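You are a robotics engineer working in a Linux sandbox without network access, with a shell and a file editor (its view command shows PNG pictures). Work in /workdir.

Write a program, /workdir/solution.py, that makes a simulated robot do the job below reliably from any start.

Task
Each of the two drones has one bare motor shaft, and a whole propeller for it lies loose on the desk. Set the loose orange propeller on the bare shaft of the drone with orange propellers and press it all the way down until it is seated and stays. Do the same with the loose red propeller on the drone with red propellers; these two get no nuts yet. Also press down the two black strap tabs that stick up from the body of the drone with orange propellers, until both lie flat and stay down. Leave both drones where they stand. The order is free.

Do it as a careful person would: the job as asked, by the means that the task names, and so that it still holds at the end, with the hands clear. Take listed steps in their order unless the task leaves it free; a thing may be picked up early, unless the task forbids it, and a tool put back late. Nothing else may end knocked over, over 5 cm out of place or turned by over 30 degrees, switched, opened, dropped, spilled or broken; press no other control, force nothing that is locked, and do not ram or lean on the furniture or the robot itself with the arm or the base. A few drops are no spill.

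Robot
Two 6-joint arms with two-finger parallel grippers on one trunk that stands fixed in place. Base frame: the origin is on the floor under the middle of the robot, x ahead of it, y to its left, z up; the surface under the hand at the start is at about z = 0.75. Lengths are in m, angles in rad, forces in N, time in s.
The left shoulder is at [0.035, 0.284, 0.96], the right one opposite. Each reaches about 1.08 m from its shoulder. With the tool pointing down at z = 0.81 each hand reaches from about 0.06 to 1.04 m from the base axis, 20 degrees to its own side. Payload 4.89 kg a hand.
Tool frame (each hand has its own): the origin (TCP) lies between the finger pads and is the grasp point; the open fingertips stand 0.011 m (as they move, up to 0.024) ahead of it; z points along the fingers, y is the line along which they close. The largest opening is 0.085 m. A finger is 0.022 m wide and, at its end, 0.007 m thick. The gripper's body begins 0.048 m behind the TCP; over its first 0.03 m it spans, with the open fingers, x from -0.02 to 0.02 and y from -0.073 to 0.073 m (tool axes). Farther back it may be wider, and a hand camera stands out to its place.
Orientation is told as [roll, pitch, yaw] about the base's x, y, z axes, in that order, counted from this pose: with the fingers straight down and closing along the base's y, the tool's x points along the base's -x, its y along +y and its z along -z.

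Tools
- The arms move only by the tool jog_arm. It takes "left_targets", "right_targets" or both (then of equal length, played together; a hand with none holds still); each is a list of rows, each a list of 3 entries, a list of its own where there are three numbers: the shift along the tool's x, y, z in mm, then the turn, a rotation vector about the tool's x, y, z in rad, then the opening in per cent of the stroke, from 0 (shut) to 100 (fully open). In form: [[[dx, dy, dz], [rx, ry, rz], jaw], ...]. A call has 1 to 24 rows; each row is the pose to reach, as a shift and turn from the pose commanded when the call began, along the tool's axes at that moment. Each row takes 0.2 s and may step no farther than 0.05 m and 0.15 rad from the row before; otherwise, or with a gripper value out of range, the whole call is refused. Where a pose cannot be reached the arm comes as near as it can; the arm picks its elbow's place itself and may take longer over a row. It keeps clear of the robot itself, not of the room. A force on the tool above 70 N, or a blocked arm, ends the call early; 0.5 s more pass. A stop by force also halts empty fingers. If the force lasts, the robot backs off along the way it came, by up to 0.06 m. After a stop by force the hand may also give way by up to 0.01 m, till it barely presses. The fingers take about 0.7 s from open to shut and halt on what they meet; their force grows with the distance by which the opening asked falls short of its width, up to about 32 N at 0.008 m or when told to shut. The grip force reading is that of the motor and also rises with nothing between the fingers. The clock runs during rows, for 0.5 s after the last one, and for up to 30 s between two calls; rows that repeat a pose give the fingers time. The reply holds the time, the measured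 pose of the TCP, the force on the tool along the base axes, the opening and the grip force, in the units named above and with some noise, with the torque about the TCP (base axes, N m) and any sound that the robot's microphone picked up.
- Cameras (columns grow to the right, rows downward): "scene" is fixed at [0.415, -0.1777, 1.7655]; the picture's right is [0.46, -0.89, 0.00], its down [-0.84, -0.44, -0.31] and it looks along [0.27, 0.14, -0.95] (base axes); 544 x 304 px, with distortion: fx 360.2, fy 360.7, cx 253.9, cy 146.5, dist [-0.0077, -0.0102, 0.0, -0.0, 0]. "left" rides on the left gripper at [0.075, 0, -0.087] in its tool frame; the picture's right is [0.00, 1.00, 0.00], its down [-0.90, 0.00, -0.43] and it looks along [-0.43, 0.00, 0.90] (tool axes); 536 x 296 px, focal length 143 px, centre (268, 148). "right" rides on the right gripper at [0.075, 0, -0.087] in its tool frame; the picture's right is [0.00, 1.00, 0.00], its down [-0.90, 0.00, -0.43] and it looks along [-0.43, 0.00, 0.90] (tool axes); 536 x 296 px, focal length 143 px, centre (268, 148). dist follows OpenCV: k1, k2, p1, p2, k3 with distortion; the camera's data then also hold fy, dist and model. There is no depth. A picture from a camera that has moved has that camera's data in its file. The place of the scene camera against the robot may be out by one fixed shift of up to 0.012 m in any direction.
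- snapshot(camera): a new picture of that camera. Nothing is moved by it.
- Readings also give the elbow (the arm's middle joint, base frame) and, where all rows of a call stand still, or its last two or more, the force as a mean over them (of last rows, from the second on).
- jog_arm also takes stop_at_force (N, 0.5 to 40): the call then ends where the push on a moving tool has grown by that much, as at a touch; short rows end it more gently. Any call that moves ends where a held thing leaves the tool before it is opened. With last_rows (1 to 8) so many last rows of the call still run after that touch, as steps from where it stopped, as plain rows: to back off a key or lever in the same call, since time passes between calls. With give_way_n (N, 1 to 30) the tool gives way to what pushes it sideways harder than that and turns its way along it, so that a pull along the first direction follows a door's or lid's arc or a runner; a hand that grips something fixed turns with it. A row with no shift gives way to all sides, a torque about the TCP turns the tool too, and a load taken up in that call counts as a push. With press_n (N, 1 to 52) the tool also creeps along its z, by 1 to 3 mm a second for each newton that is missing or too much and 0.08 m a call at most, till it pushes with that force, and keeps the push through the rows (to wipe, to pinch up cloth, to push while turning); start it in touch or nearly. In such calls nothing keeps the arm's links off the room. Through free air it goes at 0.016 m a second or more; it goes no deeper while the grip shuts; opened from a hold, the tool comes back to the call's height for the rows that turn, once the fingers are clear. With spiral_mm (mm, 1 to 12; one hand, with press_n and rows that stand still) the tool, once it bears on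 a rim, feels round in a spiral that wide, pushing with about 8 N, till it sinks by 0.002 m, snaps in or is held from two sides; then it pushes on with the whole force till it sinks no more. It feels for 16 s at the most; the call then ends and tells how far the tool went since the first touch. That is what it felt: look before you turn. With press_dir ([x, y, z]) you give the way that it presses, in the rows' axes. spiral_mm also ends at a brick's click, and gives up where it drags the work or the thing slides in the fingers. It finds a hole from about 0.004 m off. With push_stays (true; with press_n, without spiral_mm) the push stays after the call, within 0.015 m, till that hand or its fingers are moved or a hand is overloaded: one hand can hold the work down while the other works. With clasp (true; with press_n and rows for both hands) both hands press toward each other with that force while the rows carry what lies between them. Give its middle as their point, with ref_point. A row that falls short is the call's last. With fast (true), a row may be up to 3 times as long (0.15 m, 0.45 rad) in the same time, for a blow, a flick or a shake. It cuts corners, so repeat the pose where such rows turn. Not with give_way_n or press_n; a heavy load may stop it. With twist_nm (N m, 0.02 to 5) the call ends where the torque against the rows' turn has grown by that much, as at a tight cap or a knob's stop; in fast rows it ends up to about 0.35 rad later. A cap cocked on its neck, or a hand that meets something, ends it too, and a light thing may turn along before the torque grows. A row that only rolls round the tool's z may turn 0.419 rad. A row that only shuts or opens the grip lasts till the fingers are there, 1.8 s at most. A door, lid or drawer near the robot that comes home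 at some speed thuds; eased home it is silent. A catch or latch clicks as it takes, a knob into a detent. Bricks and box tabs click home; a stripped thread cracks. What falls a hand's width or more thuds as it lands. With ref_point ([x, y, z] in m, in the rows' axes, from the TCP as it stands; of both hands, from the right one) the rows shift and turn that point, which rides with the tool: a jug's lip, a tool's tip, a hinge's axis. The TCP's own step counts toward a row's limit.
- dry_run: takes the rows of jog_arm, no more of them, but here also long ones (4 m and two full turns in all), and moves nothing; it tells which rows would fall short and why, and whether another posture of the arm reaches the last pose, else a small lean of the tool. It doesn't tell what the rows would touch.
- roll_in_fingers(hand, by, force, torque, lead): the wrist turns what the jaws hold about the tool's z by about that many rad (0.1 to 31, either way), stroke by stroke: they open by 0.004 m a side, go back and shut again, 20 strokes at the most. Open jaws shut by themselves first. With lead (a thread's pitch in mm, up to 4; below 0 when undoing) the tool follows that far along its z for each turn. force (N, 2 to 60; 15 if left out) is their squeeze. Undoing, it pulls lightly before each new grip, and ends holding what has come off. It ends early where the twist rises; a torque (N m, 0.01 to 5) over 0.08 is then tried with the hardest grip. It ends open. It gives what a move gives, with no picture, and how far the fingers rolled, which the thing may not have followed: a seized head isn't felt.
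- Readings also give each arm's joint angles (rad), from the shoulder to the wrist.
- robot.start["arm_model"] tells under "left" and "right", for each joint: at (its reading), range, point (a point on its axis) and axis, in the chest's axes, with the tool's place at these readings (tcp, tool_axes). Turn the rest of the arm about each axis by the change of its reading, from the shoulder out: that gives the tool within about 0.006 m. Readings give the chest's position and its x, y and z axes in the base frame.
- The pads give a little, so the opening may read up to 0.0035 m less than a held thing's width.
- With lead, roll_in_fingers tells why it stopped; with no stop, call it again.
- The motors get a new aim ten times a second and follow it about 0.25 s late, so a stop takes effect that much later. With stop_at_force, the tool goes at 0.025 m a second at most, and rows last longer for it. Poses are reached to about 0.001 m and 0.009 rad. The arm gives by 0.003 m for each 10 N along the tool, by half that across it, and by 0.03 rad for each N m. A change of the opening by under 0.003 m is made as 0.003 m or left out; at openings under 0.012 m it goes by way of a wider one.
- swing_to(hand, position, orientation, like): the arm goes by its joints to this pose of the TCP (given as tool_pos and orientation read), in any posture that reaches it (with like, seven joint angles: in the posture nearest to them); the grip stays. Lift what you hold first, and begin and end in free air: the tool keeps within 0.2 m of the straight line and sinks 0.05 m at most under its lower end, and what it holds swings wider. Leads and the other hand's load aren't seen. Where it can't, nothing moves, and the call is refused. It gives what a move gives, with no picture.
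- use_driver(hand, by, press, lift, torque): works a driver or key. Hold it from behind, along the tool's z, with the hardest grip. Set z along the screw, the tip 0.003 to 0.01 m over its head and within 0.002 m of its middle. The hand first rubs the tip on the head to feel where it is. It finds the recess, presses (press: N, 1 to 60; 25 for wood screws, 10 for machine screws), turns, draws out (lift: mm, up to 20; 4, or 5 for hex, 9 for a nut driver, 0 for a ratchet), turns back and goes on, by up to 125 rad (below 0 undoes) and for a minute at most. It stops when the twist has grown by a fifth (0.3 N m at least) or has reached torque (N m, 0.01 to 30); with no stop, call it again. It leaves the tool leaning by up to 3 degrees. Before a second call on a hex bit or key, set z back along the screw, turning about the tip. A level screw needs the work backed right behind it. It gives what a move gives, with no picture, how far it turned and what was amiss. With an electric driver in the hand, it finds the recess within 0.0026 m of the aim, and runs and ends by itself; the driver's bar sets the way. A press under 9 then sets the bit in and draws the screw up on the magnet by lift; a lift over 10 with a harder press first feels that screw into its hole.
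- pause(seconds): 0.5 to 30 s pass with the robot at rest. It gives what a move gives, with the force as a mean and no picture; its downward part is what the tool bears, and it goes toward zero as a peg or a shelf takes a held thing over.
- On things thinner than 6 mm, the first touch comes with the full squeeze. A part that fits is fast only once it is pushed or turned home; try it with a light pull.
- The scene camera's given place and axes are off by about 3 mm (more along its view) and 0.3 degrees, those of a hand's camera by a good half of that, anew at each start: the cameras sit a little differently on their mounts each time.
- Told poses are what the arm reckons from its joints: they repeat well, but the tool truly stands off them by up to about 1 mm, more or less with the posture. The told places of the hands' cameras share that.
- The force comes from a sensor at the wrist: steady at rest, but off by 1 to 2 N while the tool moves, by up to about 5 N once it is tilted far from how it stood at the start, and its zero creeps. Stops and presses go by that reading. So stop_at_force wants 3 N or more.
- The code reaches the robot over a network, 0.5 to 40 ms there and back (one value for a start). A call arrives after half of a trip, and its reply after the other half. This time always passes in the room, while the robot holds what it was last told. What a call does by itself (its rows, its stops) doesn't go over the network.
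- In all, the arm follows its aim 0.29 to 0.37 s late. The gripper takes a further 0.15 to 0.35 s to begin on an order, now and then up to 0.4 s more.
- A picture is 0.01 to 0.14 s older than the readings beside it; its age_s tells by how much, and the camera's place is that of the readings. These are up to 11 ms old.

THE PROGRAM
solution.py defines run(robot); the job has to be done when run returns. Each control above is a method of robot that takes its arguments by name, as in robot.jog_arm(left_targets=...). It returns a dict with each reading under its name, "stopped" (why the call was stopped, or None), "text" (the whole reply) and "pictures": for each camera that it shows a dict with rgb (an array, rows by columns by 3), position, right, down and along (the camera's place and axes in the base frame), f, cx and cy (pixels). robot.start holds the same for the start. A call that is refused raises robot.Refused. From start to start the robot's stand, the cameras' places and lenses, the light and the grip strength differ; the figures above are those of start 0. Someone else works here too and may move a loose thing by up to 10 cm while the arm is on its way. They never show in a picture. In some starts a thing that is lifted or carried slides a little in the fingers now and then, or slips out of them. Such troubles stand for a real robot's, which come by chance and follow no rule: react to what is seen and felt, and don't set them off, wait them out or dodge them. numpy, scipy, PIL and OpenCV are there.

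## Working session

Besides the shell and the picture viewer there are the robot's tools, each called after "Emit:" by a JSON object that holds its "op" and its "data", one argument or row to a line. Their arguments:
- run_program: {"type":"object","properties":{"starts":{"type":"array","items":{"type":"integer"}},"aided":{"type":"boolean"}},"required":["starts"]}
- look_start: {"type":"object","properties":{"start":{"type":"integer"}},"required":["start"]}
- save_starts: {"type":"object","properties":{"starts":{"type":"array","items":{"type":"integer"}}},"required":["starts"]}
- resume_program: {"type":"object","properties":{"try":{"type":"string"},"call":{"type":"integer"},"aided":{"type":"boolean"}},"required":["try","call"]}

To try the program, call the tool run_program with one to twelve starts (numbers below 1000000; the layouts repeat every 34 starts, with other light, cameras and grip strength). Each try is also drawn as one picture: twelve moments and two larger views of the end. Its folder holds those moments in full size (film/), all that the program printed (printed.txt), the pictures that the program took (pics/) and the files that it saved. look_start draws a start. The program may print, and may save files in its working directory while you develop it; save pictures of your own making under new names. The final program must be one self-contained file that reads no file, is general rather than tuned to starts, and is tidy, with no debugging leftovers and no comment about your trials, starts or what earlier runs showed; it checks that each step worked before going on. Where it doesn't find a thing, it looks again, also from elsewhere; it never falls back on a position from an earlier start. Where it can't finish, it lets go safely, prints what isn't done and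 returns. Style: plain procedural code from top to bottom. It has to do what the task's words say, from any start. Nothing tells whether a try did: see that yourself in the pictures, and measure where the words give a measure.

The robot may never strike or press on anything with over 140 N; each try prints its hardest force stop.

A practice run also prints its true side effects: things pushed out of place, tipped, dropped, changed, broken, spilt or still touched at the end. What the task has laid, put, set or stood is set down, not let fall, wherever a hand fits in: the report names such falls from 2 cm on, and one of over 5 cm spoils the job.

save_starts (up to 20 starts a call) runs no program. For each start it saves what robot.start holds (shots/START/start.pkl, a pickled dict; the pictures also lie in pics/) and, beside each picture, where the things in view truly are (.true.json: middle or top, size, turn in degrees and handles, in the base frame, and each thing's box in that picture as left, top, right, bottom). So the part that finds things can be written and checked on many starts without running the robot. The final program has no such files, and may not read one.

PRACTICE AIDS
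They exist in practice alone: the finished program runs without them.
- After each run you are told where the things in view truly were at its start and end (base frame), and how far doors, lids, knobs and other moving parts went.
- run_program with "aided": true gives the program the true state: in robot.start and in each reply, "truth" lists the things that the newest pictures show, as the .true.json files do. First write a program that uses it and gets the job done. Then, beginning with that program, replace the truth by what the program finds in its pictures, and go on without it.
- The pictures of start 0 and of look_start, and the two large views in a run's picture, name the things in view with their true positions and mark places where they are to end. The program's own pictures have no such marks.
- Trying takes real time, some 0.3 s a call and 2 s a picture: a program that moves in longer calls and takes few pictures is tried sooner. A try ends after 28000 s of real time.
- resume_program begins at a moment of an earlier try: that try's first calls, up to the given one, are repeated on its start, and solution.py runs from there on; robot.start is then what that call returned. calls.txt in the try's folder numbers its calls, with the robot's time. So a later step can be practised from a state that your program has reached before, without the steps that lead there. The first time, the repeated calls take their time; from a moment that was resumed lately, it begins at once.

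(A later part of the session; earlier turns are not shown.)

Emit:
{"op": "run_program", "data": {
  "starts": [43,44,45,46,47,48]
}}

```text
start 43: the program ran to its end; ended at 167 s after 103 calls; force stops 0; side effects: none; picture: runs/058_start43/film.png
truly, at the start (base frame, m): amber drone nose port motor middle [0.695, -0.155, 0.776], turned to -0.0 degrees (shut 0.0, open 360.0); red drone nose starboard motor middle [0.715, 0.259, 0.776], turned to 0.0 degrees (shut 0.0, open 360.0); amber drone nose strap tab middle [0.789, -0.025, 0.808], turned to 70.0 degrees (shut 0.0, open 70.0); amber drone tail strap tab middle [0.814, -0.151, 0.817], turned to 70.0 degrees (shut 0.0, open 70.0); red nose port propeller middle [0.69, 0.069, 0.786], turned -89.0 degrees; red drone nose port motor middle [0.686, 0.081, 0.775], turned to 0.3 degrees (shut 0.0, open 360.0); red drone nose strap tab middle [0.777, 0.197, 0.796], turned to -0.0 degrees (shut 0.0, open 70.0); red drone nose battery strap middle [0.772, 0.172, 0.79], slid to -0.0 (shut -0.003, open 0.003); red-propeller drone middle [0.767, 0.159, 0.777], turned -99.0 degrees; amber nose starboard propeller middle [0.727, 0.038, 0.788], turned -90.0 degrees; red drone tail battery strap middle [0.812, 0.14, 0.792], slid to -0.0 (shut -0.003, open 0.003); red drone tail strap tab middle [0.807, 0.115, 0.797], turned to -0.0 degrees (shut 0.0, open 70.0); amber drone nose starboard motor middle [0.723, 0.026, 0.776], turned to -0.1 degrees (shut 0.0, open 360.0); propeller nut middle [0.847, 0.237, 0.794], turned -90.0 degrees; red tail starboard propeller middle [0.845, 0.249, 0.786], turned -90.0 degrees; amber nose port propeller middle [0.7, -0.346, 0.757], turned -90.0 degrees
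truly, at the end (base frame, m): amber drone nose port motor middle [0.696, -0.157, 0.774], turned to 5.8 degrees (shut 0.0, open 360.0); red drone nose starboard motor middle [0.716, 0.259, 0.776], turned to 0.5 degrees (shut 0.0, open 360.0); amber drone nose strap tab middle [0.782, -0.056, 0.811], turned to -0.0 degrees (shut 0.0, open 70.0); amber drone tail strap tab middle [0.818, -0.117, 0.812], turned to -0.0 degrees (shut 0.0, open 70.0); drone video goggles middle [0.743, -0.542, 0.801], turned -20.0 degrees; red nose starboard propeller middle [0.716, 0.248, 0.786], turned -54.0 degrees; tied strap bundle middle [0.831, 0.297, 0.77], turned -88.0 degrees; red drone nose strap tab middle [0.777, 0.197, 0.796], turned to -0.0 degrees (shut 0.0, open 70.0); amber nose port propeller middle [0.692, -0.172, 0.786], turned -101.0 degrees; padded pouch middle [0.87, -0.327, 0.77]; red drone nose battery strap middle [0.772, 0.172, 0.79], slid to -0.0 (shut -0.003, open 0.003); red tail starboard propeller middle [0.845, 0.248, 0.786], turned -90.0 degrees; yellow battery plug middle [0.899, 0.474, 0.754], turned -180.0 degrees; yellow battery black lead middle [0.893, 0.548, 0.758]; red drone tail starboard motor middle [0.848, 0.236, 0.776], turned to 0.5 degrees (shut 0.0, open 360.0); red-propeller drone middle [0.766, 0.159, 0.777], turned -100.0 degrees
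truly, parts that move: amber drone nose port motor turns from 0 (shut) to 360 (open) degrees: -0 at the start, -0 to 6.8 on the way, 5.8 at the end; red drone nose starboard motor turns from 0 (shut) to 360 (open) degrees: 0 at the start, 0 to 0.5 on the way, 0.5 at the end; amber drone nose strap tab turns from 0 (shut) to 70 (open) degrees: 70 at the start, -0 to 70 on the way, -0 at the end; amber drone tail strap tab turns from 0 (shut) to 70 (open) degrees: 70 at the start, -0 to 70 on the way, -0 at the end; red drone nose port motor turns from 0 (shut) to 360 (open) degrees: 0.3 at the start, 0.3 to 0.3 on the way, 0.3 at the end; red drone nose strap tab turns from 0 (shut) to 70 (open) degrees: -0 at the start, -0 to -0 on the way, -0 at the end; red drone nose battery strap slides from -3 (shut) to 3 (open) mm: -0 at the start, -0 to -0 on the way, -0 at the end; red drone tail battery strap slides from -3 (shut) to 3 (open) mm: -0 at the start, -0 to -0 on the way, -0 at the end
Both propellers are seated and both tabs lie flat.

start 44: the program ran to its end; ended at 283 s after 177 calls; force stops 0; side effects: none; picture: runs/058_start44/film.png
truly, at the start (base frame, m): amber drone nose port motor middle [0.745, -0.205, 0.776], turned to -0.0 degrees (shut 0.0, open 360.0); red drone nose starboard motor middle [0.765, 0.209, 0.776], turned to 0.0 degrees (shut 0.0, open 360.0); amber drone nose strap tab middle [0.839, -0.075, 0.808], turned to 70.0 degrees (shut 0.0, open 70.0); amber drone tail strap tab middle [0.864, -0.201, 0.817], turned to 70.0 degrees (shut 0.0, open 70.0); red nose port propeller middle [0.74, 0.019, 0.786], turned -89.0 degrees; red drone nose port motor middle [0.736, 0.031, 0.775], turned to 0.3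 degrees (shut 0.0, open 360.0); red drone nose strap tab middle [0.827, 0.147, 0.796], turned to -0.0 degrees (shut 0.0, open 70.0); red drone nose battery strap middle [0.822, 0.122, 0.79], slid to -0.0 (shut -0.003, open 0.003); red-propeller drone middle [0.817, 0.109, 0.777], turned -99.0 degrees; amber nose starboard propeller middle [0.777, -0.012, 0.788], turned -90.0 degrees; amber drone nose starboard motor middle [0.773, -0.024, 0.776], turned to -0.1 degrees (shut 0.0, open 360.0); red drone tail strap tab middle [0.857, 0.065, 0.797], turned to -0.0 degrees (shut 0.0, open 70.0); red drone tail battery strap middle [0.861, 0.09, 0.792], slid to -0.0 (shut -0.003, open 0.003); red tail port propeller middle [0.864, 0.021, 0.786], turned -90.0 degrees; green craft mat middle [0.836, -0.001, 0.754], turned -86.0 degrees; red tail starboard propeller middle [0.894, 0.199, 0.786], turned -90.0 degrees
truly, at the end (base frame, m): amber drone nose port motor middle [0.749, -0.21, 0.776], turned to 14.6 degrees (shut 0.0, open 360.0); red drone nose starboard motor middle [0.769, 0.209, 0.775], turned to 2.6 degrees (shut 0.0, open 360.0); amber drone nose strap tab middle [0.833, -0.106, 0.81], turned to -0.0 degrees (shut 0.0, open 70.0); amber drone tail strap tab middle [0.872, -0.165, 0.81], turned to -0.0 degrees (shut 0.0, open 70.0); drone video goggles middle [0.793, -0.592, 0.801], turned -20.0 degrees; amber nose port propeller middle [0.746, -0.225, 0.788], turned -101.0 degrees; red nose starboard propeller middle [0.769, 0.198, 0.785], turned -50.0 degrees; padded pouch middle [0.92, -0.377, 0.77]; propeller nut middle [0.883, -0.224, 0.795], turned -86.0 degrees; amber tail port propeller middle [0.873, -0.218, 0.788], turned -86.0 degrees; tied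 strap bundle middle [0.881, 0.247, 0.77], turned -88.0 degrees
truly, parts that move: amber drone nose port motor turns from 0 (shut) to 360 (open) degrees: -0 at the start, -3.7 to 21.6 on the way, 14.6 at the end; red drone nose starboard motor turns from 0 (shut) to 360 (open) degrees: 0 at the start, -5 to 2.6 on the way, 2.6 at the end; amber drone nose strap tab turns from 0 (shut) to 70 (open) degrees: 70 at the start, -0 to 70 on the way, -0 at the end; amber drone tail strap tab turns from 0 (shut) to 70 (open) degrees: 70 at the start, -0 to 70 on the way, -0 at the end; red drone nose port motor turns from 0 (shut) to 360 (open) degrees: 0.3 at the start, 0.3 to 0.3 on the way, 0.3 at the end; red drone nose strap tab turns from 0 (shut) to 70 (open) degrees: -0 at the start, -0 to -0 on the way, -0 at the end; red drone nose battery strap slides from -3 (shut) to 3 (open) mm: -0 at the start, -0 to -0 on the way, -0 at the end; amber drone nose starboard motor turns from 0 (shut) to 360 (open) degrees: -0.1 at the start, -1.5 to -0.1 on the way, -1.3 at the end
Both propellers are seated and both tabs lie flat.

start 45: the program ran to its end; ended at 319 s after 205 calls; force stops 0; side effects: none; picture: runs/058_start45/film.png
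truly, at the start (base frame, m): amber drone nose port motor middle [0.695, -0.205, 0.776], turned to -0.0 degrees (shut 0.0, open 360.0); red drone nose starboard motor middle [0.715, 0.209, 0.776], turned to 0.0 degrees (shut 0.0, open 360.0); amber drone nose strap tab middle [0.789, -0.075, 0.808], turned to 70.0 degrees (shut 0.0, open 70.0); amber drone tail strap tab middle [0.814, -0.201, 0.817], turned to 70.0 degrees (shut 0.0, open 70.0); amber nose port propeller middle [0.7, -0.396, 0.757], turned -90.0 degrees; drone video goggles middle [0.743, -0.592, 0.801], turned -20.0 degrees; red nose port propeller middle [0.69, 0.019, 0.786], turned -89.0 degrees; padded pouch middle [0.87, -0.377, 0.77]; red drone nose port motor middle [0.686, 0.031, 0.775], turned to 0.3 degrees (shut 0.0, open 360.0); red drone nose strap tab middle [0.777, 0.147, 0.796], turned to -0.0 degrees (shut 0.0, open 70.0); amber tail port propeller middle [0.818, -0.221, 0.788], turned -90.0 degrees; red drone nose battery strap middle [0.772, 0.122, 0.79], slid to -0.0 (shut -0.003, open 0.003); red-propeller drone middle [0.767, 0.109, 0.777], turned -99.0 degrees; amber nose starboard propeller middle [0.727, -0.012, 0.788], turned -90.0 degrees; amber drone nose starboard motor middle [0.723, -0.024, 0.776], turned to -0.1 degrees (shut 0.0, open 360.0); red drone tail strap tab middle [0.807, 0.065, 0.797], turned to -0.0 degrees (shut 0.0, open 70.0)
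truly, at the end (base frame, m): amber drone nose port motor middle [0.694, -0.207, 0.776], turned to 42.5 degrees (shut 0.0, open 360.0); red drone nose starboard motor middle [0.721, 0.211, 0.776], turned to 22.1 degrees (shut 0.0, open 360.0); amber drone nose strap tab middle [0.785, -0.109, 0.81], turned to -0.0 degrees (shut 0.0, open 70.0); amber drone tail strap tab middle [0.819, -0.171, 0.81], turned to -0.0 degrees (shut 0.0, open 70.0); drone video goggles middle [0.743, -0.592, 0.801], turned -20.0 degrees; amber nose port propeller middle [0.69, -0.222, 0.788], turned -105.0 degrees; red nose starboard propeller middle [0.722, 0.199, 0.786], turned -50.0 degrees; padded pouch middle [0.87, -0.377, 0.77]; propeller nut middle [0.827, -0.231, 0.795], turned -90.0 degrees; amber tail port propeller middle [0.817, -0.224, 0.788], turned -90.0 degrees; amber drone tail port motor middle [0.827, -0.231, 0.776], turned to -0.0 degrees (shut 0.0, open 360.0); yellow battery black lead middle [0.893, 0.499, 0.758]; tied strap bundle middle [0.831, 0.247, 0.77], turned -88.0 degrees; yellow battery red lead middle [0.901, 0.499, 0.762]; yellow battery plug middle [0.899, 0.424, 0.754], turned -180.0 degrees; red drone nose strap tab middle [0.778, 0.145, 0.796], turned to -0.0 degrees (shut 0.0, open 70.0)
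truly, parts that move: amber drone nose port motor turns from 0 (shut) to 360 (open) degrees: -0 at the start, -0 to 50.8 on the way, 42.5 at the end; red drone nose starboard motor turns from 0 (shut) to 360 (open) degrees: 0 at the start, 0 to 22.1 on the way, 22.1 at the end; amber drone nose strap tab turns from 0 (shut) to 70 (open) degrees: 70 at the start, -0 to 70 on the way, -0 at the end; amber drone tail strap tab turns from 0 (shut) to 70 (open) degrees: 70 at the start, -0 to 70 on the way, -0 at the end; red drone nose port motor turns from 0 (shut) to 360 (open) degrees: 0.3 at the start, 0.3 to 0.5 on the way, 0.5 at the end; red drone nose strap tab turns from 0 (shut) to 70 (open) degrees: -0 at the start, -0 to -0 on the way, -0 at the end; red drone nose battery strap slides from -3 (shut) to 3 (open) mm: -0 at the start, -0 to -0 on the way, -0 at the end; amber drone nose starboard motor turns from 0 (shut) to 360 (open) degrees: -0.1 at the start, -2.8 to -0.1 on the way, -2.8 at the end
Both propellers are seated and both tabs lie flat.

start 46: the program ran to its end; ended at 266 s after 156 calls; force stops 0; side effects: none; picture: runs/058_start46/film.png
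truly, at the start (base frame, m): amber drone nose port motor middle [0.745, -0.255, 0.776], turned to -0.0 degrees (shut 0.0, open 360.0); red drone nose starboard motor middle [0.765, 0.159, 0.776], turned to 0.0 degrees (shut 0.0, open 360.0); amber drone nose strap tab middle [0.839, -0.125, 0.808], turned to 70.0 degrees (shut 0.0, open 70.0); amber drone tail strap tab middle [0.864, -0.251, 0.817], turned to 70.0 degrees (shut 0.0, open 70.0); red nose port propeller middle [0.74, -0.031, 0.786], turned -89.0 degrees; red drone nose port motor middle [0.736, -0.019, 0.775], turned to 0.3 degrees (shut 0.0, open 360.0); amber drone nose battery strap middle [0.831, -0.18, 0.797], slid to -0.0 (shut -0.003, open 0.003); amber nose port propeller middle [0.75, -0.446, 0.757], turned -90.0 degrees; red drone nose strap tab middle [0.827, 0.097, 0.796], turned to -0.0 degrees (shut 0.0, open 70.0); red drone nose battery strap middle [0.822, 0.072, 0.79], slid to -0.0 (shut -0.003, open 0.003); amber nose starboard propeller middle [0.777, -0.062, 0.788], turned -90.0 degrees; amber-propeller drone middle [0.825, -0.176, 0.777], turned -99.0 degrees; red-propeller drone middle [0.817, 0.059, 0.777], turned -99.0 degrees; amber drone nose starboard motor middle [0.773, -0.074, 0.776], turned to -0.1 degrees (shut 0.0, open 360.0); amber drone tail battery strap middle [0.873, -0.196, 0.797], slid to -0.0 (shut -0.003, open 0.003); amber tail port propeller middle [0.868, -0.271, 0.788], turned -90.0 degrees
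truly, at the end (base frame, m): amber drone nose port motor middle [0.745, -0.256, 0.774], turned to -1.6 degrees (shut 0.0, open 360.0); red drone nose starboard motor middle [0.767, 0.16, 0.776], turned to 6.2 degrees (shut 0.0, open 360.0); amber drone nose strap tab middle [0.833, -0.156, 0.811], turned to -0.0 degrees (shut 0.0, open 70.0); amber drone tail strap tab middle [0.868, -0.217, 0.812], turned to -0.0 degrees (shut 0.0, open 70.0); amber nose port propeller middle [0.741, -0.271, 0.786], turned -102.0 degrees; drone video goggles middle [0.793, -0.642, 0.801], turned -20.0 degrees; propeller nut middle [0.878, -0.276, 0.798], turned -89.0 degrees; amber tail port propeller middle [0.868, -0.269, 0.79], turned -89.0 degrees; red nose starboard propeller middle [0.767, 0.148, 0.786], turned -49.0 degrees; amber drone tail port motor middle [0.878, -0.276, 0.778], turned to -0.0 degrees (shut 0.0, open 360.0); padded pouch middle [0.92, -0.427, 0.77]; amber drone nose battery strap middle [0.83, -0.179, 0.798], slid to 0.0002 (shut -0.003, open 0.003); amber-propeller drone middle [0.825, -0.175, 0.778], turned -98.0 degrees
truly, parts that move: amber drone nose port motor turns from 0 (shut) to 360 (open) degrees: -0 at the start, -1.6 to 1.7 on the way, -1.6 at the end; red drone nose starboard motor turns from 0 (shut) to 360 (open) degrees: 0 at the start, -1.2 to 6.2 on the way, 6.2 at the end; amber drone nose strap tab turns from 0 (shut) to 70 (open) degrees: 70 at the start, -0 to 70 on the way, -0 at the end; amber drone tail strap tab turns from 0 (shut) to 70 (open) degrees: 70 at the start, -0 to 70 on the way, -0 at the end; red drone nose port motor turns from 0 (shut) to 360 (open) degrees: 0.3 at the start, -0.1 to 0.3 on the way, -0.1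 at the end; amber drone nose battery strap slides from -3 (shut) to 3 (open) mm: -0 at the start, -0 to 0.2 on the way, 0.2 at the end; red drone nose strap tab turns from 0 (shut) to 70 (open) degrees: -0 at the start, -0 to -0 on the way, -0 at the end; red drone nose battery strap slides from -3 (shut) to 3 (open) mm: -0 at the start, -0 to -0 on the way, -0 at the end
Both propellers are seated and both tabs lie flat.

start 47: the program ran to its end; ended at 158 s after 92 calls; force stops 0; side effects: none; picture: runs/058_start47/film.png
truly, at the start (base frame, m): amber drone nose port motor middle [0.695, -0.155, 0.776], turned to -0.0 degrees (shut 0.0, open 360.0); red drone nose starboard motor middle [0.715, 0.259, 0.776], turned to 0.0 degrees (shut 0.0, open 360.0); amber drone nose strap tab middle [0.789, -0.025, 0.808], turned to 70.0 degrees (shut 0.0, open 70.0); amber drone tail strap tab middle [0.814, -0.151, 0.817], turned to 70.0 degrees (shut 0.0, open 70.0); amber nose port propeller middle [0.7, -0.346, 0.757], turned -90.0 degrees; red drone nose strap tab middle [0.777, 0.197, 0.796], turned to -0.0 degrees (shut 0.0, open 70.0); red drone nose battery strap middle [0.772, 0.172, 0.79], slid to -0.0 (shut -0.003, open 0.003); red nose port propeller middle [0.69, 0.069, 0.786], turned -89.0 degrees; red-propeller drone middle [0.767, 0.159, 0.777], turned -99.0 degrees; red drone nose port motor middle [0.686, 0.081, 0.775], turned to 0.3 degrees (shut 0.0, open 360.0); red drone tail battery strap middle [0.812, 0.14, 0.792], slid to -0.0 (shut -0.003, open 0.003); red drone tail strap tab middle [0.807, 0.115, 0.797], turned to -0.0 degrees (shut 0.0, open 70.0); red nose starboard propeller middle [0.713, 0.421, 0.754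], turned -90.0 degrees; red tail starboard propeller middle [0.845, 0.249, 0.786], turned -90.0 degrees; tied strap bundle middle [0.831, 0.297, 0.77], turned -88.0 degrees; red drone tail starboard motor middle [0.847, 0.237, 0.776], turned to -0.3 degrees (shut 0.0, open 360.0)
truly, at the end (base frame, m): amber drone nose port motor middle [0.696, -0.156, 0.774], turned to -2.0 degrees (shut 0.0, open 360.0); red drone nose starboard motor middle [0.716, 0.259, 0.776], turned to 1.0 degrees (shut 0.0, open 360.0); amber drone nose strap tab middle [0.782, -0.056, 0.811], turned to -0.0 degrees (shut 0.0, open 70.0); amber drone tail strap tab middle [0.819, -0.117, 0.812], turned to -0.0 degrees (shut 0.0, open 70.0); drone video goggles middle [0.743, -0.542, 0.801], turned -20.0 degrees; red nose starboard propeller middle [0.716, 0.248, 0.786], turned -54.0 degrees; tied strap bundle middle [0.831, 0.297, 0.77], turned -88.0 degrees; red drone nose strap tab middle [0.777, 0.197, 0.796], turned to -0.0 degrees (shut 0.0, open 70.0); amber nose port propeller middle [0.691, -0.171, 0.786], turned -103.0 degrees; padded pouch middle [0.87, -0.327, 0.77]; red drone nose battery strap middle [0.772, 0.172, 0.79], slid to -0.0 (shut -0.003, open 0.003); red tail starboard propeller middle [0.845, 0.248, 0.786], turned -90.0 degrees; yellow battery plug middle [0.899, 0.474, 0.754], turned -180.0 degrees; yellow battery black lead middle [0.893, 0.548, 0.758]; red drone tail starboard motor middle [0.848, 0.236, 0.776], turned to 0.3 degrees (shut 0.0, open 360.0); red-propeller drone middle [0.766, 0.159, 0.777], turned -100.0 degrees
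truly, parts that move: amber drone nose port motor turns from 0 (shut) to 360 (open) degrees: -0 at the start, -2 to -0 on the way, -2 at the end; red drone nose starboard motor turns from 0 (shut) to 360 (open) degrees: 0 at the start, 0 to 1 on the way, 1 at the end; amber drone nose strap tab turns from 0 (shut) to 70 (open) degrees: 70 at the start, -0 to 70 on the way, -0 at the end; amber drone tail strap tab turns from 0 (shut) to 70 (open) degrees: 70 at the start, -0 to 70 on the way, -0 at the end; red drone nose strap tab turns from 0 (shut) to 70 (open) degrees: -0 at the start, -0 to -0 on the way, -0 at the end; red drone nose battery strap slides from -3 (shut) to 3 (open) mm: -0 at the start, -0 to -0 on the way, -0 at the end; red drone nose port motor turns from 0 (shut) to 360 (open) degrees: 0.3 at the start, 0.3 to 0.3 on the way, 0.3 at the end; red drone tail battery strap slides from -3 (shut) to 3 (open) mm: -0 at the start, -0 to -0 on the way, -0 at the end
Both propellers are seated and both tabs lie flat.

start 48: the program ran to its end; ended at 328 s after 191 calls; force stops 0; side effects: none; picture: runs/058_start48/film.png
truly, at the start (base frame, m): amber drone nose port motor middle [0.745, -0.205, 0.776], turned to -0.0 degrees (shut 0.0, open 360.0); red drone nose starboard motor middle [0.765, 0.209, 0.776], turned to 0.0 degrees (shut 0.0, open 360.0); amber drone tail strap tab middle [0.864, -0.201, 0.817], turned to 70.0 degrees (shut 0.0, open 70.0); amber nose port propeller middle [0.75, -0.396, 0.757], turned -90.0 degrees; red nose port propeller middle [0.74, 0.019, 0.786], turned -89.0 degrees; red drone nose port motor middle [0.736, 0.031, 0.775], turned to 0.3 degrees (shut 0.0, open 360.0);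 amber drone nose battery strap middle [0.831, -0.13, 0.797], slid to -0.0 (shut -0.003, open 0.003); red drone nose strap tab middle [0.827, 0.147, 0.796], turned to -0.0 degrees (shut 0.0, open 70.0); amber tail port propeller middle [0.868, -0.221, 0.788], turned -90.0 degrees; red drone nose battery strap middle [0.822, 0.122, 0.79], slid to -0.0 (shut -0.003, open 0.003); red-propeller drone middle [0.817, 0.109, 0.777], turned -99.0 degrees; amber-propeller drone middle [0.825, -0.126, 0.777], turned -99.0 degrees; amber drone tail battery strap middle [0.873, -0.146, 0.797], slid to -0.0 (shut -0.003, open 0.003); amber nose starboard propeller middle [0.777, -0.012, 0.788], turned -90.0 degrees; red nose starboard propeller middle [0.763, 0.371, 0.754], turned -90.0 degrees; red drone tail battery strap middle [0.861, 0.09, 0.792], slid to -0.0 (shut -0.003, open 0.003)
truly, at the end (base frame, m): amber drone nose port motor middle [0.747, -0.207, 0.776], turned to 2.4 degrees (shut 0.0, open 360.0); red drone nose starboard motor middle [0.769, 0.21, 0.776], turned to -0.1 degrees (shut 0.0, open 360.0); amber drone nose strap tab middle [0.834, -0.106, 0.81], turned to -0.0 degrees (shut 0.0, open 70.0); amber drone tail strap tab middle [0.871, -0.167, 0.81], turned to -0.0 degrees (shut 0.0, open 70.0); drone video goggles middle [0.793, -0.592, 0.801], turned -20.0 degrees; amber nose port propeller middle [0.744, -0.222, 0.788], turned -101.0 degrees; red nose starboard propeller middle [0.769, 0.198, 0.786], turned -52.0 degrees; padded pouch middle [0.92, -0.377, 0.77]; propeller nut middle [0.88, -0.226, 0.795], turned -89.0 degrees; amber tail port propeller middle [0.87, -0.219, 0.788], turned -89.0 degrees
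truly, parts that move: amber drone nose port motor turns from 0 (shut) to 360 (open) degrees: -0 at the start, -0 to 7.1 on the way, 2.4 at the end; red drone nose starboard motor turns from 0 (shut) to 360 (open) degrees: 0 at the start, -0.1 to 2.7 on the way, -0.1 at the end; amber drone tail strap tab turns from 0 (shut) to 70 (open) degrees: 70 at the start, -0 to 70 on the way, -0 at the end; red drone nose port motor turns from 0 (shut) to 360 (open) degrees: 0.3 at the start, 0.3 to 0.3 on the way, 0.3 at the end; amber drone nose battery strap slides from -3 (shut) to 3 (open) mm: -0 at the start, -0 to 0.2 on the way, 0.2 at the end; red drone nose strap tab turns from 0 (shut) to 70 (open) degrees: -0 at the start, -0 to -0 on the way, -0 at the end; red drone nose battery strap slides from -3 (shut) to 3 (open) mm: -0 at the start, -0 to -0 on the way, -0 at the end; amber drone tail battery strap slides from -3 (shut) to 3 (open) mm: -0 at the start, -0 to 0.3 on the way, 0.3 at the end
Both propellers are seated and both tabs lie flat.
```

```bash
cd /workdir && head -c 1500 runs/058_start45/calls.txt; echo; for s in 43 44 45 46 47 48; do echo "== $s"; grep -c . runs/058_start$s/calls.txt; grep -i "left the\|held thing\|thud\|slip" runs/058_start$s/calls.txt | cut -c1-220; done; ls runs/058_start45 runs/058_start45/film
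```

```text
1 2.5 s jog_arm
2 5.1 s jog_arm
3 5.2 s snapshot
4 6.8 s jog_arm
5 6.8 s snapshot
6 10.1 s jog_arm
7 13.4 s jog_arm
8 13.4 s snapshot
9 16.9 s jog_arm
10 20.0 s jog_arm
11 20.0 s snapshot
12 21.9 s jog_arm
13 24.7 s jog_arm
14 28.6 s jog_arm
15 30.8 s jog_arm
16 32.7 s jog_arm
17 34.4 s jog_arm
18 37.2 s jog_arm
19 40.8 s jog_arm
20 42.5 s jog_arm
21 44.2 s jog_arm
22 45.7 s jog_arm
23 45.7 s snapshot
24 47.0 s jog_arm
25 47.0 s snapshot
26 48.6 s jog_arm
27 48.7 s snapshot
28 52.2 s jog_arm
29 53.5 s jog_arm
30 53.5 s snapshot
31 55.5 s jog_arm
32 57.4 s jog_arm
33 62.1 s jog_arm
34 62.1 s snapshot
35 65.0 s jog_arm
36 65.0 s snapshot
37 67.5 s jog_arm
38 69.8 s jog_arm
39 71.1 s jog_arm
40 71.1 s snapshot
41 72.6 s jog_arm
42 75.2 s jog_arm
43 76.2 s jog_arm
44 76.3 s snapshot
45 77.6 s jog_arm
46 78.7 s jog_arm
47 79.8 s jog_arm
48 80.9 s jog_arm
49 82.6 s jog_arm
50 84.1 s jog_arm
51 85.3 s jog_arm
52 85.4 s snapshot
53 87.4 s jog_arm
54 88.5 s jog_arm
55 89.5 s jog_arm
56 90.6 s jog_arm
57 92.4 s jog_arm
58 93.9 s jog_arm
59 95.2 s jog_arm
60 95.2 s snapshot
61 97.2 s jog_arm
62 98.3 s jog_arm
63 99.3 s jog_arm
64 100.4 s jog_arm
65 102.2 s jog_arm
66 103.7 s jog_arm
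67 105.6 s jog_arm
68 107.7 s jog_arm
69 109.6 s jog_arm
70 112.5 s jog_arm
71 112.5 s snapshot
72 115.0 s jog_arm
73 115.0 s snapshot
74 117.5 s jog_arm
75 117.6 s snapshot
76 119.1 s jog_arm
77 119.1 s snapshot
78 120.9 s jog_arm
79 120.9 s snapshot
80 127.7 s jog_arm
81 132.1 s jog_arm
82 132.1 s snapshot
== 43
103
== 44
177
== 45
205
== 46
156
== 47
92
== 48
191
runs/058_start45:
calls.txt
film
film.png
pics
printed.txt
solution.py

runs/058_start45/film:
00_0s.png
01_20s.png
02_47s.png
03_65s.png
04_83s.png
05_106s.png
06_128s.png
07_165s.png
08_194s.png
09_229s.png
10_285s.png
11_319s.png
```

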